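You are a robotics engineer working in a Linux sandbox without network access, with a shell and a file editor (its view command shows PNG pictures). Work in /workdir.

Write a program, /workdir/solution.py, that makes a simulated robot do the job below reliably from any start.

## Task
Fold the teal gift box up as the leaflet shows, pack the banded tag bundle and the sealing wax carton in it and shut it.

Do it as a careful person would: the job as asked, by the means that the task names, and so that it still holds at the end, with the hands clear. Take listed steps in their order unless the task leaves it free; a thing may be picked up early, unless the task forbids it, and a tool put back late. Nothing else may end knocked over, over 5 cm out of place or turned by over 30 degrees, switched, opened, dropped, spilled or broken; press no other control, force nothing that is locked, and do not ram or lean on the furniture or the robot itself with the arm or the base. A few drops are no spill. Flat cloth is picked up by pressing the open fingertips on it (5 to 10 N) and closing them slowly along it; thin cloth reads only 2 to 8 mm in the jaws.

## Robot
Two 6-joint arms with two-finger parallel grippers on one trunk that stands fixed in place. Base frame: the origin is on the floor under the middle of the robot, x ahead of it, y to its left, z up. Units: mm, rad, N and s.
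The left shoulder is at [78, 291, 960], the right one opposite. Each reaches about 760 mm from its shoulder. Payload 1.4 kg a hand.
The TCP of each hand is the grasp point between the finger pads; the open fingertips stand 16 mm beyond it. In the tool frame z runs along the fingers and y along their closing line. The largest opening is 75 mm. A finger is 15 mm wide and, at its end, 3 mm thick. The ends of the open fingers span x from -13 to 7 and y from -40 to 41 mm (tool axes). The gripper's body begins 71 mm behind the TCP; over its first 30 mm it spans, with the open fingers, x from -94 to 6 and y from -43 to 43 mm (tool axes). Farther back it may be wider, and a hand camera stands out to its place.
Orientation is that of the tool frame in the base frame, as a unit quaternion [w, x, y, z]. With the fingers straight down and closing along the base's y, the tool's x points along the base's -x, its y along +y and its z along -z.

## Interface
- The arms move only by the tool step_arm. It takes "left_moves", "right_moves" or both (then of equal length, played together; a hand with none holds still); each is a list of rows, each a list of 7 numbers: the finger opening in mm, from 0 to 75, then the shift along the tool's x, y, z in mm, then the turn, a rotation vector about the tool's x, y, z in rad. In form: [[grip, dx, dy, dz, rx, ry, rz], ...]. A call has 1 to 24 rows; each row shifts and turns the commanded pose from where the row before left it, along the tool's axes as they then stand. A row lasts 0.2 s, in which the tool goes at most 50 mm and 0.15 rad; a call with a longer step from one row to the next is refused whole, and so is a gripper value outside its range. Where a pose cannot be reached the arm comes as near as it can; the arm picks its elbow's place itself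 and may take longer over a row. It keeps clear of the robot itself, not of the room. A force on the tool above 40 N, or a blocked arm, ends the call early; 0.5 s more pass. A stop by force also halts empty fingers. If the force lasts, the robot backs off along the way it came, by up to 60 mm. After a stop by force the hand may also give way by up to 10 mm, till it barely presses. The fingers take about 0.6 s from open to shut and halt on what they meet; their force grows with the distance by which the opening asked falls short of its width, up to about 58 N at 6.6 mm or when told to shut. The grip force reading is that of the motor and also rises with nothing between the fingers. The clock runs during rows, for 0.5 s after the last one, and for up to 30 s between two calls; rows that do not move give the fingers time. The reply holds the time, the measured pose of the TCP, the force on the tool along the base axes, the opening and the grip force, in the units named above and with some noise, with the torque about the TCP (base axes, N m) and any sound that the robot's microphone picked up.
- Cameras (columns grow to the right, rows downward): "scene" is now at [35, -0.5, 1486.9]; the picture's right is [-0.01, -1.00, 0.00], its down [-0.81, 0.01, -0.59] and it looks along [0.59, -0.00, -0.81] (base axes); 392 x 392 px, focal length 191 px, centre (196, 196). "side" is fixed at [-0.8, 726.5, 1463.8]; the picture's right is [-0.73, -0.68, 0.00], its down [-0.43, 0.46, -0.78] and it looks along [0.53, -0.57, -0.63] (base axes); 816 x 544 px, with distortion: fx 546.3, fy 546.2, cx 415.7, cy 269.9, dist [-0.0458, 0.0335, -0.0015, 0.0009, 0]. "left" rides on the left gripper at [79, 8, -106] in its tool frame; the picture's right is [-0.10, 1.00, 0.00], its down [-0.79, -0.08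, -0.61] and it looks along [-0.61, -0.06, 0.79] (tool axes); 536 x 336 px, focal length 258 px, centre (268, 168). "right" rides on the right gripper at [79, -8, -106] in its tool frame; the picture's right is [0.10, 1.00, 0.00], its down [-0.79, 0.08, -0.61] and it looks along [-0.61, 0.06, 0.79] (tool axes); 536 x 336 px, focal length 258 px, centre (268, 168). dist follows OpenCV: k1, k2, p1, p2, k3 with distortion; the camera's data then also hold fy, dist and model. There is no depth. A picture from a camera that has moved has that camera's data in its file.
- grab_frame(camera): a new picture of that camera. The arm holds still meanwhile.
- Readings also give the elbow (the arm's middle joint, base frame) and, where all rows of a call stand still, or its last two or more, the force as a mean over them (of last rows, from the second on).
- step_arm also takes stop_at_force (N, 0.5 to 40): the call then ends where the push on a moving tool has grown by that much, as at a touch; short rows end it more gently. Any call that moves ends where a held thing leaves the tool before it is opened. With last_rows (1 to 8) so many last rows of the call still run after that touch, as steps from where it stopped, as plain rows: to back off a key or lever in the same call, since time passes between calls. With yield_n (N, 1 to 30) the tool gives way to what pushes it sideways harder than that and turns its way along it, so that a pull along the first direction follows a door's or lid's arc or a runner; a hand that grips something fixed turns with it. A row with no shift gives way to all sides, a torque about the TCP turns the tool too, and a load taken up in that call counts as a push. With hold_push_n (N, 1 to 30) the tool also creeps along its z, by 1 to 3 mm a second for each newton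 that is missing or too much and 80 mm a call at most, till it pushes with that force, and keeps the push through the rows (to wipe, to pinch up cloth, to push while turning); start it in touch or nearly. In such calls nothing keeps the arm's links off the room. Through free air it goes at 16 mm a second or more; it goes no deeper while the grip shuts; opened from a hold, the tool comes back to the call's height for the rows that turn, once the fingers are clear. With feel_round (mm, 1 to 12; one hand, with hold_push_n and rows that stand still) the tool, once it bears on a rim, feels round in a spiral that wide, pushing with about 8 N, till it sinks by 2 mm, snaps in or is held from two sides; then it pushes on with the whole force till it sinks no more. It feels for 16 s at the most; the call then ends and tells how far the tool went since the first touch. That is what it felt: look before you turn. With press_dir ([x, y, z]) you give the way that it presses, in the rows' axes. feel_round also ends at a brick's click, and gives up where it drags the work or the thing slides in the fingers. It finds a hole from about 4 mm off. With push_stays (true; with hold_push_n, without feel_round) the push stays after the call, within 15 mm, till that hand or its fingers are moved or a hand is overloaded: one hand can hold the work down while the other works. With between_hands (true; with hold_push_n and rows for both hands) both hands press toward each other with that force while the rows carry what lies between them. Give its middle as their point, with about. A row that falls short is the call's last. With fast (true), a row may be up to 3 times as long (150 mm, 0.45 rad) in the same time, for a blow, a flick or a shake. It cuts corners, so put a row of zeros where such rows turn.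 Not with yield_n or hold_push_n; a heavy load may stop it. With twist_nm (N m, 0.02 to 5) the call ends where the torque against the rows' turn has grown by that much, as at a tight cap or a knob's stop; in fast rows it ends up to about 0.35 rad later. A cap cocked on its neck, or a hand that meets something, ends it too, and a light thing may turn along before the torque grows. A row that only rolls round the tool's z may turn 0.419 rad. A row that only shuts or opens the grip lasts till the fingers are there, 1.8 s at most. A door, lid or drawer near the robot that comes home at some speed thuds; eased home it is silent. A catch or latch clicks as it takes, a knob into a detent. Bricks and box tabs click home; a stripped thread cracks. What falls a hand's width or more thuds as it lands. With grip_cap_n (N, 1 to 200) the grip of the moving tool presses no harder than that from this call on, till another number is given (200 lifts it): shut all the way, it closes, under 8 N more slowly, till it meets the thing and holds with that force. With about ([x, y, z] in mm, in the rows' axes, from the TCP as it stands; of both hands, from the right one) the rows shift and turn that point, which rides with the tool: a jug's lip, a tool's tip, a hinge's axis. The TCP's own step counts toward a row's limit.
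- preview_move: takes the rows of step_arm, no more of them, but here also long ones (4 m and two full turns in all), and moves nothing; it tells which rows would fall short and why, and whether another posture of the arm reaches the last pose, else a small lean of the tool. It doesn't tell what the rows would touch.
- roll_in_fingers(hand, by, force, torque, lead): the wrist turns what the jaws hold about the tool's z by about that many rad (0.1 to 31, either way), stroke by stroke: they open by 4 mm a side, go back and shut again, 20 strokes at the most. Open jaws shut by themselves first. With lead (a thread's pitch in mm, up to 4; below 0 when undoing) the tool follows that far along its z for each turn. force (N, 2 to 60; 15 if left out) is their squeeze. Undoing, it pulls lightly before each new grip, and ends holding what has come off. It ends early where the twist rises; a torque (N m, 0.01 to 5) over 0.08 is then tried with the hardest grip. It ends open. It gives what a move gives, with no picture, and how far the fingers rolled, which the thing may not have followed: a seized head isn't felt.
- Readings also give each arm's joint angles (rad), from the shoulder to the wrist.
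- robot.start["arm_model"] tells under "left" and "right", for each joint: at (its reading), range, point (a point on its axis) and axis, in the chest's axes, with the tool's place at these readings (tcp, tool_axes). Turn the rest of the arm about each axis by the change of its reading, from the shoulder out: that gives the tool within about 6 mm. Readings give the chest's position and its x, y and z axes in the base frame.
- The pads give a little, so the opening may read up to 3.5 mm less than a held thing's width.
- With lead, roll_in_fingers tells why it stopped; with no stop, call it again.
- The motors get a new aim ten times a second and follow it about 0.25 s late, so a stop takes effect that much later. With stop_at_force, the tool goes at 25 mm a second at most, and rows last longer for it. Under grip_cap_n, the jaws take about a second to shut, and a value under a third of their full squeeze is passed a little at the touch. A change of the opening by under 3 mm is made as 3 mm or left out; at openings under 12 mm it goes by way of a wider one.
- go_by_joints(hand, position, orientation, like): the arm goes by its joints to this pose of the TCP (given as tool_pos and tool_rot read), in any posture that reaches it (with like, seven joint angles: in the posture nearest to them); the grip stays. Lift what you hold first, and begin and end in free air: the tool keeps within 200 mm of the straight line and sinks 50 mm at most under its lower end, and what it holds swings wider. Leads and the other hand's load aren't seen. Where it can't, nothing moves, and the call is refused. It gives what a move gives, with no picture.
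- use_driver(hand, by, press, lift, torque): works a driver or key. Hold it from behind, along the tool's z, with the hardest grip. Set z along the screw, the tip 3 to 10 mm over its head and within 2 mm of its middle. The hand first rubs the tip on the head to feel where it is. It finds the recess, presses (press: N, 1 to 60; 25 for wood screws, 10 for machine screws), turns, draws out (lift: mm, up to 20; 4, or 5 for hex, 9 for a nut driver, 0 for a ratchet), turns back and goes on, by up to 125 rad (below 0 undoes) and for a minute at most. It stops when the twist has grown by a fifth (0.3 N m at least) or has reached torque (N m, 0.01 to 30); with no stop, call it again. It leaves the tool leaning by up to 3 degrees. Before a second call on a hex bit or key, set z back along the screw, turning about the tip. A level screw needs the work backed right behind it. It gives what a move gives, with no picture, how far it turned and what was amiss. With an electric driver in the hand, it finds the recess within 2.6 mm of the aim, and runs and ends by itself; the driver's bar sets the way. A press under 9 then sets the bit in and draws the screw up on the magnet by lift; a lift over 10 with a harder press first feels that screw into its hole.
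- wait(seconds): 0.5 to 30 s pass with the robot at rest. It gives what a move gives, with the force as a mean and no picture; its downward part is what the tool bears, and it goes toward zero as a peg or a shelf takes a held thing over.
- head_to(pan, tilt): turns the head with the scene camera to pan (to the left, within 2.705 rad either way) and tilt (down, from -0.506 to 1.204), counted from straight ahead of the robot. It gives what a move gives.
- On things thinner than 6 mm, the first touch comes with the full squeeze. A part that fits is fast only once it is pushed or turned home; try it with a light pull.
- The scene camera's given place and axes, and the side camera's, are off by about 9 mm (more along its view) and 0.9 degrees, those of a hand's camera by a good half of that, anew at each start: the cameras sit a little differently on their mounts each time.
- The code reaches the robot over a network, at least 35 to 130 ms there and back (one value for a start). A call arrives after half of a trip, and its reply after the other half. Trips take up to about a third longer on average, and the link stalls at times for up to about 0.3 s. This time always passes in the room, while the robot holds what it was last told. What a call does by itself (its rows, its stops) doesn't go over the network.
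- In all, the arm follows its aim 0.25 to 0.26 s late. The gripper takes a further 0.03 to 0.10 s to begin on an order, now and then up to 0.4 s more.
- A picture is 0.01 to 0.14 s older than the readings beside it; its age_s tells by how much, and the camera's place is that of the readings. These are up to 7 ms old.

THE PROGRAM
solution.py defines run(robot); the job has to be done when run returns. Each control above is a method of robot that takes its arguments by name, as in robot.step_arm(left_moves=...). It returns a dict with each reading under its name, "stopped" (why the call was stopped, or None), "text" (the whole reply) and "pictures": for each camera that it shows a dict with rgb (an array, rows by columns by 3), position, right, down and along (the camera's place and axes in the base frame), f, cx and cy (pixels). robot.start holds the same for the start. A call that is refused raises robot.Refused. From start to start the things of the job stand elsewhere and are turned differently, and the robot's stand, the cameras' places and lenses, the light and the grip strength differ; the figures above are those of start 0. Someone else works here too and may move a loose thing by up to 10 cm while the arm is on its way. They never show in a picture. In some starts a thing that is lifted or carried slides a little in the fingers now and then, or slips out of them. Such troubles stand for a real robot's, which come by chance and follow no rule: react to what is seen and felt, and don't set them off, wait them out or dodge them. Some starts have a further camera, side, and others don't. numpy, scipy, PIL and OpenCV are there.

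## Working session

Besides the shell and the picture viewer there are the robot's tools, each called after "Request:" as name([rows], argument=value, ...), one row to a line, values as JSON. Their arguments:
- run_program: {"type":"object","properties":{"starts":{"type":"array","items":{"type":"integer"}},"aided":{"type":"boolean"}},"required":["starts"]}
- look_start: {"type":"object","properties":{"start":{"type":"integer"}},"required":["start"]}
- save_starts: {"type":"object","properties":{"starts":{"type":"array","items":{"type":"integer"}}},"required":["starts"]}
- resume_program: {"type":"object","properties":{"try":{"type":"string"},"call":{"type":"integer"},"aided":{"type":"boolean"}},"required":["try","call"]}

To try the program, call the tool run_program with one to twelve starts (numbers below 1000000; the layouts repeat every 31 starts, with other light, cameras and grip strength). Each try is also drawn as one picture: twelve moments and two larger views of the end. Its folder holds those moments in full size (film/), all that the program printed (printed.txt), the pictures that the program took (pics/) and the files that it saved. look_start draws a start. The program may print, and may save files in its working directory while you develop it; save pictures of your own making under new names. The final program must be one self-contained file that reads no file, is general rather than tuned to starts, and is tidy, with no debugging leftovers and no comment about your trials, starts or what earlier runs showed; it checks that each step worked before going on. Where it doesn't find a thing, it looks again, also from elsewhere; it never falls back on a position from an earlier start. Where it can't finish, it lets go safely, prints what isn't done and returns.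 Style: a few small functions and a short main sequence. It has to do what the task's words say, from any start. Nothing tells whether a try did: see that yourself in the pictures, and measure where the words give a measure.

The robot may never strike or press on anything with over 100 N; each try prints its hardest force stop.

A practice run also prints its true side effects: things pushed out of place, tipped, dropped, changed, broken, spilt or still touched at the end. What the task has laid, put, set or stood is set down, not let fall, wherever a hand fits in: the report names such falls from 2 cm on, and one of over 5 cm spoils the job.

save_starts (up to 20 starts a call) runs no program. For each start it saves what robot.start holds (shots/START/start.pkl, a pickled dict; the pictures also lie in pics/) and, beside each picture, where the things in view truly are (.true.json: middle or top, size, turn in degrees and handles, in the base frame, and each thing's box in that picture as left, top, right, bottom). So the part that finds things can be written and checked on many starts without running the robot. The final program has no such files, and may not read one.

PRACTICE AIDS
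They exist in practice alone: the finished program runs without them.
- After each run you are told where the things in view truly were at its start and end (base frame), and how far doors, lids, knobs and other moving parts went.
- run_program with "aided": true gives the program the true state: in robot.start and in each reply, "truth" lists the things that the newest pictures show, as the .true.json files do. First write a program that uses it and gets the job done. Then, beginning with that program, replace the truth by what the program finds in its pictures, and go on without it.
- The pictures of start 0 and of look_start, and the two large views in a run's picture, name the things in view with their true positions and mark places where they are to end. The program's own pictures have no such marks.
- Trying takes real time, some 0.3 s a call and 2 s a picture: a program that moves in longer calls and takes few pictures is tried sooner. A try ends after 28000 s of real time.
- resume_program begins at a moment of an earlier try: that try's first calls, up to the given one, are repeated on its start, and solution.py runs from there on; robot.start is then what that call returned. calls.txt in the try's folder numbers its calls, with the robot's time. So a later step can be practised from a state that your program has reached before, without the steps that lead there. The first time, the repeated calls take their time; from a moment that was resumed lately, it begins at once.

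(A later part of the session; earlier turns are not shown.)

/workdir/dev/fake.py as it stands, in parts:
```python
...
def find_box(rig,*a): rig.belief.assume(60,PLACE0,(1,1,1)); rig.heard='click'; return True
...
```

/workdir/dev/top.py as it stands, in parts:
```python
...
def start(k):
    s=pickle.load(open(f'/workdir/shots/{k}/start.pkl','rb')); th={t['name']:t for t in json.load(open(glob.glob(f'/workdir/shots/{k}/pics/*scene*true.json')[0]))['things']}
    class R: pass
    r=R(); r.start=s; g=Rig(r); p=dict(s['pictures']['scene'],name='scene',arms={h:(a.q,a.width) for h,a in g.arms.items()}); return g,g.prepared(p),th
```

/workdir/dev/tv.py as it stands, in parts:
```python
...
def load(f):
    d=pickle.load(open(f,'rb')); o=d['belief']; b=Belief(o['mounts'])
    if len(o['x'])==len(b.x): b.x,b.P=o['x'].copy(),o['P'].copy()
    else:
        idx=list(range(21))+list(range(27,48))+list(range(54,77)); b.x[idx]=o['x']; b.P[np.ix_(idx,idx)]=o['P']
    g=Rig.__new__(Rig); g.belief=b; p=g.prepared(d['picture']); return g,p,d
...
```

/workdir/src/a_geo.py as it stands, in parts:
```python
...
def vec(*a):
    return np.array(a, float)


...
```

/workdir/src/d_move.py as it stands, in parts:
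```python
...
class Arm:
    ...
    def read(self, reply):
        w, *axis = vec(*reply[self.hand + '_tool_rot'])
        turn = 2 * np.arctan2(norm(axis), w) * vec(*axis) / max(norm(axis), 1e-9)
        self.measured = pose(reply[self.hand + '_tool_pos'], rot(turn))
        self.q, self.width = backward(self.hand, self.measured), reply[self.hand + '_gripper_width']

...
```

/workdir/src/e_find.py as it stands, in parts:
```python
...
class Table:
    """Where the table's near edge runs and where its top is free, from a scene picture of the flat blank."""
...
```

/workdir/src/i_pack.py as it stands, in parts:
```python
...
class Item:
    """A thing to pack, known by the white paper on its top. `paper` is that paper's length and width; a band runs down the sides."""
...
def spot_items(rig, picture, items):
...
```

```bash
cd /workdir; cat src/j_shut.py src/k_main.py dev/devrig.py dev/fake.py dev/b.sh
```

```text
# ---------------------------------------------------------------- the lid

def lid_frames(rig, back, lid, **others):
    return panel_frames({**rig.belief.angles(), 'back': back, 'lid': lid, **others})


def slope(rig):
    """How far the lid is from lying flat on the box."""
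    return 180 - rig.belief.angles()['back'] - rig.belief.angles()['lid']


def crease_move(rig):
    """The jaws take the flap and swing the lid up while the back wall is held down."""
    def build(pitch, flip):
        at, angles = across((0, 0), 90, 0, pitch, flip), rig.belief.angles()

        def on_flap(lid, width, radius=14, grip=None):
            _, v, z = apply(lid_frames(rig, 0, lid)['flap'], (0, 300.6 + radius, 0))
            return at(v, z, min(lid + angles['flap'] - 90, 25), width, pace=30, grip=grip)
        rest = angles['lid']
        swing = [on_flap(lid, 3, grip=0) for lid in (15, 30, 45, 65) if lid > rest + 5]
        return dict(above=[on_flap(rest, 36, 75)], down=[on_flap(rest, 36)], grip=[on_flap(rest, 3, grip=0)], swing=swing + still(swing[-1], 11),
                    free=[on_flap(50, 3, grip=0), on_flap(32, 3, grip=0), on_flap(32, 40), on_flap(32, 40), on_flap(30, 40, 75)])
    return Move(rig, LEFT, build, ('flap', 'lid'), {'swing': {'lid': 65}, 'free': {'lid': 28}},
                press_move(rig, RIGHT, [(0, 116), (-30, 116), (30, 116)], 9, {'lid': 65}), pitch=PITCHES, flip=FLIPS)


def crease_lid(rig):
    for _ in range(3):
        move = crease_move(rig)
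        move.begin()
        move.do('above', 'down', grip_cap_n=200)
        move.do('grip', grip_cap_n=25)
        if 0 < rig.arms[LEFT].width + 3.5 < 12:
            move.do('swing', 'free') or move.let_go()
        else:
            rig.go({LEFT: move.aims['down'] * 2 + move.aims['above']})
        move.holder.let_go()
        expect_all(rig, {'back': 2, 'lid': 22}, 9)
        sight(rig, LEFT, 5, 2.5)
        if rig.belief.angles()['lid'] > 15:
            return
    raise Trouble("the lid's crease does not stay folded")


def on_lid(rig, axes, back, lid, reach, force=0, pace=15):
    """A shut fingertip on the lid's outer face, `reach` beyond its crease."""
    aim, _ = touching(lid_frames(rig, back, lid), 'lid', (0, 137.6 + reach), axes, drop=np.clip((65 - back - lid) * .6, 0, 22))
    return aim.but(push=force * vec(0, -sin(back + lid), cos(back + lid)), pace=pace)


def sweep_move(rig):
    """A finger slips under the lid and pushes it over near its crease, so that the back wall rises first."""
    def build(pitch, flip):
        def at(back, lid, reach, tilt, force, pace=15):
            return on_lid(rig, hand_axes(90 + 180 * flip, tilt, -90, pitch * (1 - 2 * flip)), back, lid, reach, force, pace)
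        back, lid = rig.belief.angles()['back'], rig.belief.angles()['lid']
        steps = [(12, 35, 130, 48, 0, 25), (28, 40, 110, 48, 1, 25), (42, 30, 50, 48, 2, 25), (55, 30, 16, 48, 3), (72, 32, 14, 48, 4), (90, 32, 14, 48, 5)]
        swing = [at(*step) for step in steps if step[0] > min(back + 5, 80)]
        first = at(back, lid, 140 if back < 20 else 25, 48, 0, 25)
        return dict(above=[first.eased(0, 40, 25)], near=[first.eased(0, 25, 0), first], swing=swing + still(swing[-1], 5),
                    enter=[at(90, 45, 28, 42, 4, 8), at(90, 56, 34, 35, 4.5, 6)], hold=[at(88, 60, 34, 28, 0, 6).but(push=(0, -.5, -5.5))],
                    down=[at(88, lid, 34, 28, 0, 6).but(push=(0, -1, -force)) for lid, force in ((72, 7), (80, 8), (83, 9), (90, 9))])
    folds = {'swing': {'back': 90, 'lid': 32}, **dict.fromkeys(('enter', 'hold'), {'back': 90, 'lid': 56}), 'down': {'back': 90, 'lid': 90}}
    return Move(rig, LEFT, build, ('back', 'lid', 'flap'), folds, backstop(rig), pitch=(range(-45, 46, 15), .002), flip=FLIPS)


def backstop(rig):
    """Two open fingertips stand against the front wall."""
    def build(flip, lean, toward):
        aim, _ = touching(panel_frames(rig.belief.angles()), 'front', (0, -117), hand_axes(180 * flip, lean, 90 + toward), 66)
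        return dict(above=[aim.eased(0, -16, 50)], down=[aim.eased(0, -14, 0)], hold=[aim.shifted(0, -1, 0).but(pace=8)],
                    free=[aim.eased(0, -22, 4), aim.eased(0, -50, 70)])
    return Move(rig, RIGHT, build, FRONT, flip=FLIPS, lean=((45, 52), 0), toward=((0, -15, 15, -30, 30), .003))


def tuck_move(rig, start=None):
    """A shut fingertip bends the flap in and guides it down behind the front wall; then it presses the lid home."""
    def build(flip, pitch, toward):
        axes, rest, high = hand_axes(90 + 180 * flip, 52, 90 + toward, pitch), rig.belief.angles()['flap'], start or np.clip(slope(rig), 20, 45)

        def at(rise, flap):
            aim, back = touching(lid_frames(rig, 89, 91 - rise, flap=flap), 'flap', (0, 326.6), axes)
            hinge = vec(0, 86.6, 52.4) - aim.place
            return aim.but(push=hinge / norm(hinge) * 3 * max(flap - rest, 0) / 26, pace=8), back
        first, back = at(high, rest)
        down = [at(20, 105)[0], at(12, 101)[0]]
        home = Aim((0, -50, 58), axes, 0, push=(0, 0, -8), pace=8)
        return dict(above=[first.eased(*45 * back)], push=[first.eased(*10 * back), first] + [at(high - i, flap)[0] for i, flap in enumerate((85, 97, 106), 1)],
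                    down=down + [down[1].eased(0, -10, 2)], over=[down[1].eased(0, -25, 40)], home=[home.eased(0, 0, 30), *still(home, 6)],
                    free=[home.eased(), home.eased(0, -60, 75)])
    folds = {stage: {'back': 89, 'lid': lid} for stage, lid in (('above', 58), ('push', 60), ('down', 80), ('over', 85), ('home', 90), ('free', 90))}
    return Move(rig, RIGHT, build, ('lid', 'flap'), folds, flip=FLIPS, pitch=((0, -15, 15), .002), toward=((0, -15, 15, -30, 30), .002))


def lower_lid(rig):
    """Swings the lid over till it stands a little open under the left finger; gives that move."""
    sweep = sweep_move(rig)
    sweep.begin()
    sweep.do('above', 'near', 'swing', 'enter', 'hold', brace=.7)
    sweep.holder.let_go()
    rig.belief.expect('back', 88, 4)
    rig.belief.expect('lid', 57, 10)
    return sweep


def tuck_in(rig, sweep):
    tuck = tuck_move(rig)
    tuck.choose()
    tuck.come()
    for _ in range(5):
        tuck.rebuild()
        tuck.do('above')
        rig.belief.unsettle(4, 2)
        if not (rig.look(RIGHT) or rig.look('scene')) or 22 < slope(rig) < 40:
            break
        hold = sweep.aims['hold'][-1]
        sweep.aims['hold'] = still(hold.but(push=hold.push - (0, 0, np.clip(.09 * (slope(rig) - 31), -1.5, 1.5))), 3)
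        sweep.do('hold')
        rig.belief.expect('lid', rig.belief.angles()['lid'] + .5 * (slope(rig) - 31), 8)
    tuck.rebuild()
    tuck.holder, sweep.landed = sweep, rig.off_aim(LEFT, sweep.aims['hold'][-1])
    tuck.do('above', 'push', brace=.5)
    more = tuck.insist('push', (0, 1, 0), 3, .5)
    down = [aim.but(push=aim.push + more * aim.push.any()) for aim in tuck.aims['down']]
    rig.go({LEFT: sweep.aims['down'][:3], RIGHT: down})
    sweep.aims['hold'] = sweep.aims['down'][3:]
    tuck.do('over', 'home', brace=.01)
    last = sweep.aims['hold'][-1]
    rig.go({LEFT: [last.eased(), last.eased(0, 50, 85)], RIGHT: tuck.aims['free']})


def shut(rig):
    crease_lid(rig)
    for _ in range(4):
        make_room(rig, [sweep_move(rig), tuck_move(rig, 32)], enough=.02)
        tuck_in(rig, lower_lid(rig))
        rig.take(rig.robot.wait(seconds=2))
        expect_all(rig, {'near wing': 92, 'far wing': 92, 'flap': 90}, 4)
        rig.belief.expect('back', 85, 7)
        rig.belief.expect('lid', 78, 15)
        sight(rig, RIGHT, 5, 2.5)
        if slope(rig) < 8:
            return
        rig.belief.expect('flap', 68, 8)
        sight(rig, RIGHT)
    raise Trouble('the lid does not stay shut')


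# ---------------------------------------------------------------- the job

# Where each hand hovers to learn its own errors from the flat blank: u, v, height, roll.
VIEWS = {RIGHT: [(-40, -130, 110, 0), (30, -120, 70, 55), (-80, -90, 65, -55)],
         LEFT: [(-20, 60, 110, 0), (0, 210, 80, -50), (0, -60, 70, 50), (50, 20, 65, -65)]}


def view_move(rig, hand, u, v, height, roll):
    heading = bearing(rig, hand, u, v)

    def build(lean, nearer):
        return dict(above=[Aim((u - nearer * cos(heading), v - nearer * sin(heading), height), hand_axes(heading + 90 + roll, lean, heading), 75)])
    return Move(rig, hand, build, lean=(range(0, 46, 5), .001), nearer=((0, -40, 40, 80, 120), .0004))


def survey(rig):
    rig.table = Table(rig, search(rig, (450, 170, 5), (190, 210, 54)))
    for hand, views in VIEWS.items():
        for view in views:
            view_move(rig, hand, *view).begin()
        rig.park(hand)
    picture = rig.picture('scene')
    rig.table = Table(rig, picture if rig.look('scene', picture) else search(rig, rig.belief.place.copy(), (112, 112, 36)))


def front_moves(rig):
    return [raise_move(rig), roll_move(rig)]


def lid_moves(rig):
    return [crease_move(rig), sweep_move(rig)]


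def fold_sides(rig):
    first, second = sorted(SIDES.values(), key=lambda name: -fold_move(rig, name).fitness(rig.belief.place[None])[0])
    fold(rig, first)
    fold(rig, second, lambda: [fold_move(rig, 'top'), raise_move(rig)])


def fold_front(rig):
    fold(rig, 'top', lambda: front_moves(rig))
    make_room(rig, front_moves(rig), lambda: [ear_move(rig, name) for name in CREASES if name.endswith(' ear')], .05)
    fold_ears(rig, lambda: front_moves(rig))
    make_room(rig, front_moves(rig))
    raise_front(rig)
    lock_front(rig)


def fold_lid(rig):
    names = ['far wing', 'near wing', 'flap']
    for i, name in enumerate(names):
        fold(rig, name, lambda: [fold_move(rig, later) for later in names[i + 1:]] + [crease_move(rig)])


def pack_box(rig):
    pack(rig, lambda: lid_moves(rig))


def shut_box(rig):
    make_room(rig, lid_moves(rig) + [tuck_move(rig, 32)], enough=.05)
    shut(rig)


def withdraw(rig):
    """Eases off, opens the jaws and takes both hands away."""
    for hand in HANDS:
        T = rig.tool(hand)
        here = Aim(apply(T, FINGERTIPS), T[:3, :3], min(rig.arms[hand].width + 15, 75))
        rig.go({hand: [here, here]}, pose(), grip_cap_n=200)
        rig.rise(hand, 110)
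    rig.park(*HANDS)


STEPS = [('find the blank', survey), ('fold up the sides', fold_sides), ('fold in the ears and lock the front wall', fold_front),
         ("fold up the lid's wings and flap", fold_lid), ('pack the tag bundle and the wax carton', pack_box), ('shut the box', shut_box)]


def run(robot):
    rig = Rig(robot)
    for done, (_, step) in enumerate(STEPS):
        try:
            step(rig)
        except (Trouble, robot.Refused) as trouble:
            print(f'Stopped: {trouble}. Not done:', '; '.join(name for name, _ in STEPS[done:]) + '.')
            break
    else:
        print('The box is folded, packed and shut.')
    with suppress(Trouble, robot.Refused):
        withdraw(rig)

import os, pickle, time, traceback
def fmt(v,n=0): return '['+' '.join(f'{x:.{n}f}' for x in v)+']'
SHORT={'left side':'near','right side':'far','front wall':'front','wall top':'top','inner wall':'inner','back wall':'back','lid':'lid','lid flap':'flap',
 'left front ear':'near front ear','right front ear':'far front ear','left back ear':'near back ear','right back ear':'far back ear','left lid wing':'near wing','right lid wing':'far wing'}
ABB={n:(''.join(w[0] for w in n.split()) if ' ' in n else n) for n in CREASES}
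START=int(os.getcwd().split('start')[-1].split('_')[0]) if 'start' in os.getcwd() else -1
LINES=[]
def log(*a): LINES.append(' '.join(map(str,a))); open('log.txt','a').write(LINES[-1]+'\n')
def draw(belief,c,k=1):
    im=cv2.resize(c['rgb'][...,::-1],None,fx=k,fy=k,interpolation=cv2.INTER_CUBIC); T=inv(belief.camera(c))@belief.box()
    for n,F in panel_frames(belief.angles()).items():
        Q=apply(T@F,raised(PANELS[n][3]))
        for a,b in zip(Q,np.roll(Q,1,0)):
            if min(a[2],b[2])>10: cv2.line(im,*[tuple(int(v) for v in np.clip(((project(c,x)+.5)*k-.5)*16,-1e6,1e6)) for x in(a,b)],(0,0,255),1,cv2.LINE_AA,4)
    return im
class Spy:
    def __init__(s,robot): s.r=robot; s.n=0; s.truth={}; s.start=robot.start; s.Refused=robot.Refused; s.log=[]; s.fresh=set(); s.t=0; s.note(robot.start); s.shown={}
    def note(s,r):
        s.fresh=set()
        for t in r.get('truth') or []: n=t['name'].replace('teal gift box ',''); s.truth[SHORT.get(n,n)]=t; s.fresh.add(SHORT.get(n,n))
        s.t=r.get('time',s.t)
    def __getattr__(s,name):
        def call(**kw):
            r=getattr(s.r,name)(**kw); s.n+=1; s.note(r)
            s.log.append((s.n,name,kw,{k:v for k,v in r.items() if k not in('pictures','text','truth')},s.angles()))
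            for k,v in r.items():
                if (k in('stopped','heard') or k.startswith(('left hand','right hand'))) and v: log(f'   !{s.n} {k[:22]}: {str(v)[:80]}')
            return r
        return call
    def angles(s): return {n:t['now'] for n,t in s.truth.items() if 'now' in t}
    def place(s): t=s.truth['teal gift box']; return vec(*t['centre'][:2],t['yaw'])
    def changes(s):
        new={n:a for n,a in s.angles().items() if abs(a-s.shown.get(n,0))>1.5}; s.shown.update(new); out=[f'{ABB[n]}={a:.0f}' for n,a in new.items()]
        for n,t in s.truth.items():
            if 'centre' in t and 'now' not in t and 'yaw' in t and n not in CREASES:
                p=vec(*t['centre'],t['yaw'])
                if n not in s.shown: s.shown[n]=p
                elif (abs(p-s.shown[n])>(3,3,30 if 'box' in n else 3,1.5)).any(): s.shown[n]=p; out.append(n.split()[-1]+fmt(p[[0,1,3]] if 'box' in n else p))
        return ' '.join(out)
def say(g,*a): log(g.robot.n,f'{g.robot.t:.0f}s',*a,g.robot.changes())
def wrap(owner,name):
    def deco(f):
        old=owner[name] if isinstance(owner,dict) else getattr(owner,name); new=lambda *a,**k: f(old,*a,**k)
        owner.__setitem__(name,new) if isinstance(owner,dict) else setattr(owner,name,new)
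    return deco
def mark(g,name=''):
    d=dict(rig={k:v for k,v in vars(g).items() if k not in('robot','arms','belief','table')},n=g.robot.n,truth=g.robot.truth,arms={h:vars(a) for h,a in g.arms.items()},belief=vars(g.belief),table=g.table and vars(g.table))
    pickle.dump(d,open(f'state{g.robot.n}.pkl','wb')); say(g,'MARK',name)
def revive(robot,state):
    d=pickle.load(open(state,'rb')); g=Rig.__new__(Rig); g.__dict__.update(d['rig']); g.robot=robot; robot.n=d['n']; robot.truth={**d['truth'],**robot.truth}
    g.arms={h:Arm(h) for h in HANDS}; g.belief=Belief(d['belief']['mounts']); g.belief.__dict__.update(d['belief']); g.table=Table.__new__(Table); g.table.__dict__.update(d['table'])
    for h in HANDS: g.arms[h].__dict__.update(d['arms'][h])
    return g
FITS=[]
@wrap(Fit,'solve')
def _(old,s):
    r=old(s); FITS.append(s.agreement(r[0])); return r
@wrap(Rig,'look')
def _(old,g,camera,picture=None):
    picture=picture or g.picture(camera); b=g.belief
    pickle.dump(dict(picture={k:v for k,v in picture.items() if k not in('teal','blue')},belief=vars(b),truth=g.robot.truth,fresh=g.robot.fresh),open(f'look{g.robot.n:03d}.pkl','wb'))
    tip=lambda: apply(inv(b.box())@g.tool(camera),FINGERTIPS) if camera in HANDS else b.place.copy()
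    before=tip(); ok=old(g,camera,picture); t=g.robot.angles(); a=b.angles()
    wrong=' '.join(f'{ABB[n]}:{a[n]:.0f}/{t[n]:.0f}' for n in t if abs(a[n]-t[n])>4 and n in g.robot.fresh)
    e=b.place-g.robot.place() if 'teal gift box' in g.robot.fresh else np.zeros(3)
    say(g,f'look {camera[0]} {FITS[-1][0]:.0f}/{FITS[-1][1]}{"" if ok else " BAD"} d{fmt(tip()-before)}',('E'+fmt(e))*int((abs(e)>(5,5,2)).any()),wrong and 'W '+wrong,'|')
    cv2.imwrite(f'fit{g.robot.n:03d}.jpg',draw(b,picture)); return ok
@wrap(Move,'do')
def _(old,m,*stages,**kw):
    r=old(m,*stages,**kw); g=m.rig; h=m.hand
    if stages[-1] not in('above','free') or len(stages)>1:
        held=m.holder and hasattr(m.holder,'landed') and kw.get('brace')
        say(g,' ',h[0],'+'.join(stages),f'e{fmt(g.off_aim(h,m.aims[stages[-1]][-1]))} g{g.arms[h].width:.0f}/{g.reply[h+"_gripper_force"]:.0f}',
            'h'+fmt(g.off_aim(m.holder.hand,m.holder.aims['hold'][-1])-m.holder.landed) if held else '')
    return r
@wrap(Move,'settle_on')
def _(old,m,n):
    old(m,n); log('  >',m.build.__qualname__.split('.')[0],m.hand[0],*[f'{k[:2]}{v}' for k,v in m.option.items()],f's{m.scores(m.rig.belief.place[None])[0,n]:.2f} c{m.costs[n]:.2f} pair{getattr(m,"score",0):.2f}')
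@wrap(globals(),'shift_box')
def _(old,g,mover,goal):
    say(g,'SHIFT',fmt(g.belief.place),'->',fmt(goal)); old(g,mover,goal)
@wrap(Item,'locate')
def _(old,s,g,picture,middle,reach,*a):
    r=old(s,g,picture,middle,reach,*a)
    if reach[2]<90:
        t=g.robot.truth.get(s.name); say(g,'locate',s.name.split()[-1],picture['name'][0],f'{r[0]:.2f}',fmt(r[1]),t and 'true'+fmt([*t['centre'],t['yaw']]))
        pickle.dump(dict(picture={k:v for k,v in picture.items() if k not in('teal','blue')},belief=vars(g.belief),truth=g.robot.truth,args=(s.name,middle,reach,*a)),open(f'item{g.robot.n:03d}.pkl','wb'))
    return r
@wrap(Rig,'play')
def _(old,g,path,**kw):
    for h in path[0]:
        m=min(joint_room(p[h][0]) for p in path)
        if m<-.005: log('   UNREACHABLE',h,round(m,2),fmt(min((p[h][0] for p in path),key=joint_room),2))
    return old(g,path,**kw)
for _n in ('survey','fold','fold_ears','raise_front','roll_over','lock_front','pack','crease_lid','shut'):
    @wrap(globals(),_n)
    def _(old,g,*a,_n=_n,**k):
        log('==',_n,*[x for x in a if isinstance(x,str)]); r=old(g,*a,**k); mark(g,_n); return r
STATE=None
def plan(): return [survey,fold_sides,fold_front,fold_lid,pack_box,shut_box]
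def run(robot):
    t=time.time(); robot=Spy(robot); g=revive(robot,STATE) if STATE else Rig(robot)
    try:
        for step in plan():
            try: step(g)
            except Trouble as e: say(g,'TROUBLE',e); print('TROUBLE',e); withdraw(g); break
        else: withdraw(g)
    except Exception: log(traceback.format_exc()); print(LINES[-1][-300:])
    finally: pickle.dump(robot.log,open('log.pkl','wb')); print('real',round(time.time()-t),'sim',round(robot.t))
"""A kinematic stand-in for the robot: checks that a script runs and stays in reach."""
import sys,pickle,os,json,glob
K=int(sys.argv[1]); os.makedirs(f'/tmp/fake_start{K}',exist_ok=True); os.chdir(f'/tmp/fake_start{K}'); open('log.txt','w')
src=open('/workdir/solution.py').read(); exec(compile(src,'/workdir/solution.py','exec'))
from scipy.spatial.transform import Rotation
TV,PLACE0,THINGS=pickle.load(open('/workdir/v/tables.pkl','rb'))[K%31]
class Fake:
    class Refused(Exception): pass
    def __init__(s,start):
        s.start=dict(pickle.load(open(f'/workdir/shots/{start}/start.pkl','rb')))
        s.T={h:pose(s.start[h+'_tool_pos'],Rotation.from_quat(np.roll(s.start[h+'_tool_rot'],-1)).as_matrix()) for h in HANDS}; s.w={h:75 for h in HANDS}; s.t=0; s.cap=200; s.item=0
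    def reply(s):
        r={'stopped':None,'time':s.t}
        for h in HANDS: r.update({h+'_tool_pos':s.T[h][:3,3],h+'_tool_rot':np.roll(Rotation.from_matrix(s.T[h][:3,:3]).as_quat(),1),h+'_gripper_width':s.w[h] or (45 if s.cap==11 else 5),h+'_wrist_force':[0,0,0],h+'_gripper_force':0})
        return r
    def step_arm(s,**kw):
        s.cap=kw.get('grip_cap_n',s.cap); json.dumps(kw)
        for h in HANDS:
            assert len(kw.get(h+'_moves',[]))<=24
            for row in kw.get(h+'_moves',[]):
                k=3 if kw.get('fast') else 1
                assert norm(row[1:4])<=50*k and norm(row[4:])<=.15*k and 0<=row[0]<=75,row
                s.T[h]=s.T[h]@nudge(vec(*row[1:])); s.w[h]=row[0]
        s.t+=.6+.2*max(len(kw.get(h+'_moves',[])) for h in HANDS)
        G=gap(*[arm_balls(h,backward(h,s.T[h]),s.w[h]) for h in HANDS])
        if G<40: log('   GAP',round(G))
        return s.reply()
    def wait(s,seconds): s.t+=seconds; return s.reply()
    def head_to(s,**k): return s.reply()
    def grab_frame(s,camera): return {'pictures':s.start['pictures']}
Rig.look=lambda s,c,p=None: True
Rig.picture=lambda s,c: None
Rig.touched=lambda *a: None
Rig.off_aim=lambda *a: np.zeros(3)
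def find_box(rig,*a): rig.belief.assume(60,PLACE0,(1,1,1)); rig.heard='click'; return True
Table.__init__=lambda s,*a: s.__dict__.update(TV)
def spot_items(rig,p,items):
    for i in items:
        if i.place is None: i.place=vec(*THINGS[i.name]['centre'][:2],THINGS[i.name]['yaw'])
    return True
Item.locate=lambda s,rig,p,m,*a: (1,vec(*m))
@wrap(globals(),'draw_nearer')
def _(old,g,item): old(g,item); d=SHOULDER[RIGHT][:2]-item.place[:2]; item.place[:2]+=60*d/norm(d); log('DRAWN')
@wrap(globals(),'click_move')
def _(old,g): g.heard='click'; return old(g)
@wrap(globals(),'shift_box')
def _(old,g,m,goal): old(g,m,goal); g.belief.place[:]=goal
@wrap(Belief,'expect')
def _(old,b,n,a,s): old(b,n,{('front',40):50,('lid',78):90,('back',85):88}.get((n,a),a+3*(a>80 and 'ear' in n)),s)
f=Fake(K%31)
if STATE:
    d=pickle.load(open(STATE,'rb')); f.T={h:d['arms'][h]['command'] for h in HANDS}
run(f)
#!/bin/bash
cd /workdir; cat src/[a-y]_*.py dev/devrig.py "$@" > solution.py; python3 -m py_compile solution.py && echo built
```

```bash
cd /workdir; sed -i "s/a>80 and 'ear' in n/a>80 and n.endswith(' ear')/" dev/fake.py; bash dev/b.sh; (time python3 dev/fake.py 12) 2>&1 | tail -8 & (time python3 dev/fake.py 23) 2>&1 | tail -8; wait; grep -E "SHIFT|UNREACH|GAP|TROUBLE|>" /tmp/fake_start12/log.txt | head -70; cat dev/top.py
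```

```text
built
real 43 sim 555

real	0m43.825s
user	0m40.036s
sys	0m3.148s
real 44 sim 570

real	0m44.216s
user	0m40.961s
sys	0m2.231s
  > view_move r le5 ne40 s0.11 c0.02 pair0.11
  > view_move r le20 ne0 s0.09 c0.02 pair0.09
  > view_move r le5 ne0 s0.11 c0.01 pair0.11
  > view_move l le0 ne0 s0.14 c0.00 pair0.14
  > view_move l le0 ne0 s0.14 c0.00 pair0.14
  > view_move l le0 ne0 s0.13 c0.00 pair0.13
  > view_move l le0 ne0 s0.13 c0.00 pair0.13
  > fold_move l al0 pi0 fl1 le0 s0.12 c0.00 pair0.12
  > fold_move l al0 pi0 fl1 le0 s0.13 c0.00 pair0.13
  > fold_move l al0 pi0 fl1 le0 s0.13 c0.00 pair0.13
  > fold_move l al0 pi0 fl1 le8 s0.11 c0.02 pair0.11
  > fold_move l al0 pi0 fl1 le8 s0.12 c0.02 pair0.12
  > fold_move l al0 pi0 fl1 le0 s0.14 c0.00 pair0.14
  > fold_move l al0 pi10 fl1 le0 s0.10 c0.02 pair0.10
  > fold_move l al0 pi10 fl1 le0 s0.11 c0.02 pair0.11
  > fold_move l al-15 pi0 fl1 le0 s0.13 c0.01 pair0.13
  > pinch_move l si-1 al0 pi0 fl1 s0.13 c0.00 pair0.00
62 137s SHIFT [441 180 9] -> [381 140 -27] 
  > ear_move r fl1 le0 pi-15 s0.10 c0.02 pair0.10
  > press_move l sp1 ro80 le5 to-35 s0.12 c0.00 pair0.00
  > ear_move l fl1 le10 pi0 s0.10 c0.02 pair0.10
  > press_move r sp1 ro40 le20 to-35 s0.11 c0.01 pair0.00
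   GAP 37
  > pinch_move l si-1 al0 pi0 fl1 s0.13 c0.00 pair0.00
91 195s SHIFT [381 140 -27] -> [411 140 27] 
  > ear_move r fl0 le10 pi0 s0.10 c0.02 pair0.11
  > press_move l sp1 ro-40 le5 to-35 s0.13 c0.00 pair0.00
  > pinch_move l si-1 al0 pi0 fl1 s0.14 c0.00 pair0.00
108 231s SHIFT [411 140 27] -> [381 140 -27] 
  > ear_move l fl1 le10 pi0 s0.11 c0.02 pair0.10
  > press_move r sp1 ro40 le20 to35 s0.10 c0.01 pair0.00
  > pinch_move l si-1 al0 pi0 fl0 s0.14 c0.00 pair0.00
127 267s SHIFT [381 140 -27] -> [411 140 -27] 
  > front_move r al-12 pi0 fl0 s0.12 c0.01 pair0.12
  > press_move l sp1 ro80 le20 to-35 s0.12 c0.01 pair0.00
  > front_move r al0 pi0 fl0 s0.13 c0.00 pair0.08
  > pinch_move l si-1 al55 pi20 fl1 s0.09 c0.04 pair0.00
  > click_move l fl0 pi0 le0 s0.14 c0.00 pair0.14
  > fold_move l al-15 pi20 fl0 le0 s0.07 c0.05 pair0.07
  > fold_move l al-15 pi10 fl0 le0 s0.08 c0.03 pair0.08
  > fold_move l al0 pi20 fl0 le0 s0.08 c0.04 pair0.08
  > fold_move l al0 pi-10 fl0 le15 s0.08 c0.05 pair0.08
  > fold_move l al0 pi-10 fl0 le15 s0.09 c0.05 pair0.09
  > fold_move l al0 pi-20 fl0 le0 s0.10 c0.04 pair0.10
  > fold_move l al35 pi-10 fl0 le0 s0.09 c0.03 pair0.09
  > fold_move l al35 pi-10 fl0 le0 s0.10 c0.03 pair0.10
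  > fold_move l al35 pi0 fl0 le0 s0.12 c0.01 pair0.12
  > pinch_move l si-1 al0 pi0 fl1 s0.14 c0.00 pair0.00
204 433s SHIFT [411 140 -27] -> [381 60 -9] 
  > plan_transfer r fl0 sk0 ti0 pi0 s0.14 c0.00 pair0.00
  > put_move r sl3 tu0 ti0 pi0 s0.13 c0.00 pair0.00
  > plan_transfer r fl0 sk0 ti0 pi-20 s0.12 c0.01 pair0.00
  > put_move r sl2 tu0 ti0 pi-20 s0.11 c0.00 pair0.00
  > crease_move l pi0 fl0 s0.14 c0.00 pair0.04
  > press_move r sp0 ro-80 le48 to0 s0.07 c0.03 pair0.00
  > sweep_move l pi-15 fl0 s0.11 c0.03 pair0.11
  > backstop r fl1 le52 to0 s0.13 c0.00 pair0.00
  > tuck_move r fl0 pi0 to0 s0.13 c0.00 pair0.13
exec(open('/workdir/dev/o.py').read())
def start(k):
    s=pickle.load(open(f'/workdir/shots/{k}/start.pkl','rb')); th={t['name']:t for t in json.load(open(glob.glob(f'/workdir/shots/{k}/pics/*scene*true.json')[0]))['things']}
    class R: pass
    r=R(); r.start=s; g=Rig(r); p=dict(s['pictures']['scene'],name='scene',arms={h:(a.q,a.width) for h,a in g.arms.items()}); return g,g.prepared(p),th
```

```bash
cd /workdir; cat dev/o.py; cat dev/tv.py; cat > dev/ti.py <<'E'
exec(open('/workdir/dev/top.py').read())
TV=pickle.load(open('/workdir/v/tables.pkl','rb'))
import time
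for k in map(int,sys.argv[1:]):
    g,p,th=start(k)
    g.table=Table.__new__(Table); g.table.__dict__.update(TV[k][0])
    ok=find_box(g,p,(450,170,5),(190,210,54))
    items=[Item('sealing wax carton', 42, (88, 35), False), Item('banded tag bundle', 48, (36, 48), True)]
    cs=[]
    old=Item.locate
    def loc(s,*a):
        r=old(s,*a); cs.append((s.name[0],round(r[0],2))); return r
    Item.locate=loc
    t=time.time(); r=spot_items(g,p,items); Item.locate=old
    out=[]
    for i in items:
        T=th[i.name]
        if i.place is None: out.append('none'); continue
        e=i.place-vec(*T['centre'][:2],T['yaw']); e[2]=(e[2]+90)%180-90
        c=sorted([c for n,c in cs if n==i.name[0]])[::-1][:3]
        out.append(f'{np.round(e).astype(int)} {c}')
    print(k,ok,r,*out,f'{time.time()-t:.1f}s',flush=True)
E
(python3 dev/ti.py $(seq 0 15) > /tmp/a.txt 2>&1 &  python3 dev/ti.py $(seq 16 30) > /tmp/b.txt 2>&1; wait); cat /tmp/a.txt /tmp/b.txt | sed 's/np.float[0-9]*//g'
```

```text
import sys,json,glob
for _f in sorted(glob.glob('/workdir/src/[a-y]_*.py'))+['/workdir/dev/devrig.py']: exec(compile(open(_f).read(),_f,'exec'))
np.set_printoptions(linewidth=200,suppress=True,precision=2)
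exec(open('/workdir/dev/o.py').read())
import copy
def load(f):
    d=pickle.load(open(f,'rb')); o=d['belief']; b=Belief(o['mounts'])
    if len(o['x'])==len(b.x): b.x,b.P=o['x'].copy(),o['P'].copy()
    else:
        idx=list(range(21))+list(range(27,48))+list(range(54,77)); b.x[idx]=o['x']; b.P[np.ix_(idx,idx)]=o['P']
    g=Rig.__new__(Rig); g.belief=b; p=g.prepared(d['picture']); return g,p,d
def marks(b,p,k=1):
    im=cv2.resize(p['rgb'][...,::-1],None,fx=k,fy=k,interpolation=cv2.INTER_CUBIC)
    X,D,N=visible_rim(p,inv(b.camera(p))@b.box(),b.angles())
    if len(X):
        px,n,_=rim_in_picture(p,X,D); o=teal_ends(p,px,n,3)
        for a,c in zip(px,o): cv2.circle(im,tuple(int(v*16) for v in (a+.5)*k-.5),int(16*1.3),(0,255,0) if abs(c)<1.3 else (0,0,255),-1,cv2.LINE_AA,4)
    return im
def tip(b,p): return apply(inv(b.box())@b.tool(p['name'],p['joints']),FINGERTIPS) if p['name']!='scene' else b.place.copy()
if __name__=='__main__':
    R=np.random.default_rng(1); bad=0; n=0
    for f in sys.argv[1:]:
        g,p,d=load(f); b=g.belief; tr={k:t['now'] for k,t in d['truth'].items() if 'now' in t}
        for k,a in tr.items(): b.expect(k,a,.5 if k in d['fresh'] else 3)
        b.unsettle(2,1); t=time.time(); b0=copy.deepcopy(b); met,seen=b.see(p); t=time.time()-t; ref=tip(b,p)
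        cv2.imwrite('/tmp/'+f.split('/')[-2][:3]+f.split('/')[-2][-2:]+'_'+f[-7:-4]+p['name'][0]+'.png',marks(b,p))
        # perturbed
        c=copy.deepcopy(b0); c.x[60:63]+=R.normal(size=3)*(5,5,2); c.unsettle(6,2.5)
        X,_,N=visible_rim(p,inv(b.camera(p))@b.box(),b.angles()); names=list(PANELS); cnt={k:(N==names.index(k)).sum() for k in CREASES if k not in('top','front','back','lid')}
        k=max(cnt,key=lambda k:cnt[k]*(1+5*(tr.get(k,0)>10))); c.expect(k,tr.get(k,0)+R.normal()*10,12); t2=time.time(); m2,s2=c.see(p); t2=time.time()-t2
        e=tip(c,p)-ref; ea=c.angles()[k]-tr.get(k,0); flag=abs(e).max()>2 or abs(ea)>4 or met<.6*seen; bad+=flag; n+=1
        if flag or os.environ.get('ALL'): print(f[5:8],f.split('/')[1][-2:],f[-7:-4],p['name'][0],f'{met:.0f}/{seen} {t:.2f}s d{fmt(ref-tip(b0,p))} | {m2:.0f}/{s2} {t2:.2f}s e{fmt(e)} {ABB[k]}({cnt[k]})={tr.get(k,0):.0f} {ea:+.1f}±{c.doubt(k):.1f}')
    print(bad,'of',n)
Traceback (most recent call last):
  File "/workdir/dev/ti.py", line 7, in <module>
    ok=find_box(g,p,(450,170,5),(190,210,54))
  File "/workdir/src/e_find.py", line 39, in find_box
    return contrast > .35 and rig.look('scene', picture)
                              ~~~~~~~~^^^^^^^^^^^^^^^^^^
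  File "/workdir/dev/devrig.py", line 44, in <lambda>
    old=owner[name] if isinstance(owner,dict) else getattr(owner,name); new=lambda *a,**k: f(old,*a,**k)
                                                                                           ~^^^^^^^^^^^^
  File "/workdir/dev/devrig.py", line 62, in _
    pickle.dump(dict(picture={k:v for k,v in picture.items() if k not in('teal','blue')},belief=vars(b),truth=g.robot.truth,fresh=g.robot.fresh),open(f'look{g.robot.n:03d}.pkl','wb'))
                                                                                                              ^^^^^^^^^^^^^
AttributeError: 'R' object has no attribute 'truth'
Traceback (most recent call last):
  File "/workdir/dev/ti.py", line 7, in <module>
    ok=find_box(g,p,(450,170,5),(190,210,54))
  File "/workdir/src/e_find.py", line 39, in find_box
    return contrast > .35 and rig.look('scene', picture)
                              ~~~~~~~~^^^^^^^^^^^^^^^^^^
  File "/workdir/dev/devrig.py", line 44, in <lambda>
    old=owner[name] if isinstance(owner,dict) else getattr(owner,name); new=lambda *a,**k: f(old,*a,**k)
                                                                                           ~^^^^^^^^^^^^
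  File "/workdir/dev/devrig.py", line 62, in _
    pickle.dump(dict(picture={k:v for k,v in picture.items() if k not in('teal','blue')},belief=vars(b),truth=g.robot.truth,fresh=g.robot.fresh),open(f'look{g.robot.n:03d}.pkl','wb'))
                                                                                                              ^^^^^^^^^^^^^
AttributeError: 'R' object has no attribute 'truth'
```

```bash
cd /workdir; sed -i "1s/.*/exec(open('\/workdir\/dev\/top.py').read()); Rig.look=lambda s,c,p=None: s.belief.see(p)/" dev/ti.py
(python3 dev/ti.py $(seq 0 15) > /tmp/a.txt 2>&1 &  python3 dev/ti.py $(seq 16 30) > /tmp/b.txt 2>&1; wait); cat /tmp/a.txt /tmp/b.txt | sed 's/np.float[0-9]*//g'
```

```text
0 True True [25  8  1] [(0.15), (0.15), (0.1)] [ 17   6 -22] [(0.11), (0.1), (0.06)] 1.3s
1 True True [ 5 -9  0] [(0.15), (0.15), (0.09)] [ 13 -12   3] [(0.12), (0.07), (0.06)] 1.0s
2 True True [0 0 1] [(0.14), (0.14), (0.09)] [ 9 -1 -4] [(0.14), (0.07), (0.07)] 0.9s
3 True True [-9 -4 -1] [(0.19), (0.19), (0.1)] [ -1 -10  -2] [(0.14), (0.1), (0.09)] 1.5s
4 True True [15  8  0] [(0.18), (0.12), (0.07)] [22  4  1] [(0.17), (0.06), (0.05)] 1.1s
5 True True [-2 20  1] [(0.15), (0.15), (0.1)] [ 4 27  2] [(0.14), (0.09), (0.07)] 1.6s
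6 True True [-1 14  0] [(0.16), (0.1), (0.09)] [ 5 10  3] [(0.13), (0.1), (0.09)] 1.2s
7 True True [ 4  2 -1] [(0.2), (0.2), (0.11)] [-4  2 -6] [(0.16), (0.09), (0.07)] 1.0s
8 True True [-23 -78 -79] [(0.12), (0.11), (0.11)] [281 537 -42] [(0.11), (0.09), (0.08)] 1.0s
9 True True [ 0  4 -1] [(0.26), (0.26), (0.09)] [-5  4  0] [(0.13), (0.08), (0.07)] 1.0s
10 True True [-2 -2 -2] [(0.15), (0.15), (0.09)] [-8  4 -1] [(0.14), (0.11), (0.09)] 0.9s
11 True True [11  4  0] [(0.26), (0.15), (0.09)] [18  3 -1] [(0.21), (0.06), (0.05)] 1.0s
12 True True [15  2  1] [(0.19), (0.19), (0.12)] [19 -6  6] [(0.15), (0.07), (0.07)] 0.9s
13 True True [21 13  1] [(0.19), (0.19), (0.1)] [15 13 -2] [(0.15), (0.06), (0.05)] 0.9s
14 True True [ 6  9 -1] [(0.2), (0.2), (0.12)] [3 1 8] [(0.13), (0.05), (0.04)] 1.3s
15 True True [19 -2 -1] [(0.19), (0.19), (0.13)] [22  7  0] [(0.14), (0.12), (0.09)] 1.1s
16 True True [21 -3 -2] [(0.12), (0.12), (0.1)] [13 -5 -1] [(0.13), (0.07), (0.06)] 1.1s
17 True True [0 5 1] [(0.18), (0.18), (0.12)] [4 1 4] [(0.15), (0.08), (0.08)] 1.1s
18 True True [27 10  0] [(0.23), (0.23), (0.12)] [35 13 -3] [(0.16), (0.08), (0.08)] 1.0s
19 True True [10 11 -1] [(0.21), (0.21), (0.14)] [10 17 -8] [(0.16), (0.09), (0.09)] 1.1s
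20 True True [-4  5 -2] [(0.15), (0.15), (0.1)] [5 3 5] [(0.14), (0.09), (0.07)] 1.0s
21 True True [25  5  2] [(0.21), (0.21), (0.12)] [30 -2  1] [(0.16), (0.09), (0.08)] 1.0s
22 True True [ 8 11  2] [(0.16), (0.16), (0.1)] [ 3 13  5] [(0.12), (0.08), (0.08)] 1.4s
23 True True [18 -1 -1] [(0.16), (0.16), (0.11)] [11 -5 -8] [(0.14), (0.1), (0.09)] 1.0s
24 True True [-3  1 -1] [(0.17), (0.17), (0.11)] [ 4 -2 -2] [(0.16), (0.09), (0.07)] 1.0s
25 True True [ 2  1 -2] [(0.14), (0.14), (0.13)] [ 8  8 -3] [(0.12), (0.11), (0.07)] 1.0s
26 True True [11  8  0] [(0.12), (0.12), (0.09)] [ 9  0 -1] [(0.11), (0.07), (0.07)] 1.1s
27 True True [  6 -13  -1] [(0.17), (0.17), (0.11)] [  7 -23   8] [(0.13), (0.06), (0.06)] 1.3s
28 True True [-3  8  2] [(0.17), (0.12), (0.11)] [-10  13   1] [(0.15), (0.15), (0.13)] 1.0s
29 True True [-82  73 -80] [(0.11), (0.09), (0.08)] [ 78 -66  85] [(0.09), (0.08), (0.07)] 1.4s
30 True True [5 4 0] [(0.15), (0.15), (0.1)] [-1  7  3] [(0.15), (0.06), (0.05)] 1.1s
```

```bash
cd /workdir; cat dev/sheet.py; python3 - <<'E'
import cv2,glob,numpy as np
ims=[]
for k in (8,29,25,28,26,0):
    im=cv2.imread(glob.glob(f'shots/{k}/pics/*scene.png')[0]); ims.append(cv2.resize(im[70:290,100:360],None,fx=2,fy=2,interpolation=cv2.INTER_CUBIC))
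cv2.imwrite('v/out.png',np.vstack([np.hstack(ims[:3]),np.hstack(ims[3:])]))
E
```

```text
#!/usr/bin/env python3
"""sheet.py out cols scale files..."""
import sys,cv2,numpy as np,os
out,cols,sc=sys.argv[1],int(sys.argv[2]),float(sys.argv[3])
ims=[]
for f in sys.argv[4:]:
    im=cv2.imread(f); k=sc*536/im.shape[1]
    im=cv2.resize(im,None,fx=k,fy=k,interpolation=cv2.INTER_CUBIC if k>1 else cv2.INTER_AREA)
    cv2.putText(im,os.path.basename(f)[:-4],(3,14),0,.5,(0,0,255),1); ims.append(im)
H=max(i.shape[0] for i in ims);W=max(i.shape[1] for i in ims)
ims=[np.pad(i,((0,H-i.shape[0]),(0,W-i.shape[1]),(0,0))) for i in ims]
while len(ims)%cols: ims.append(ims[0]*0)
cv2.imwrite('/workdir/v/'+out+'.png',np.vstack([np.hstack(ims[i:i+cols]) for i in range(0,len(ims),cols)]))
```

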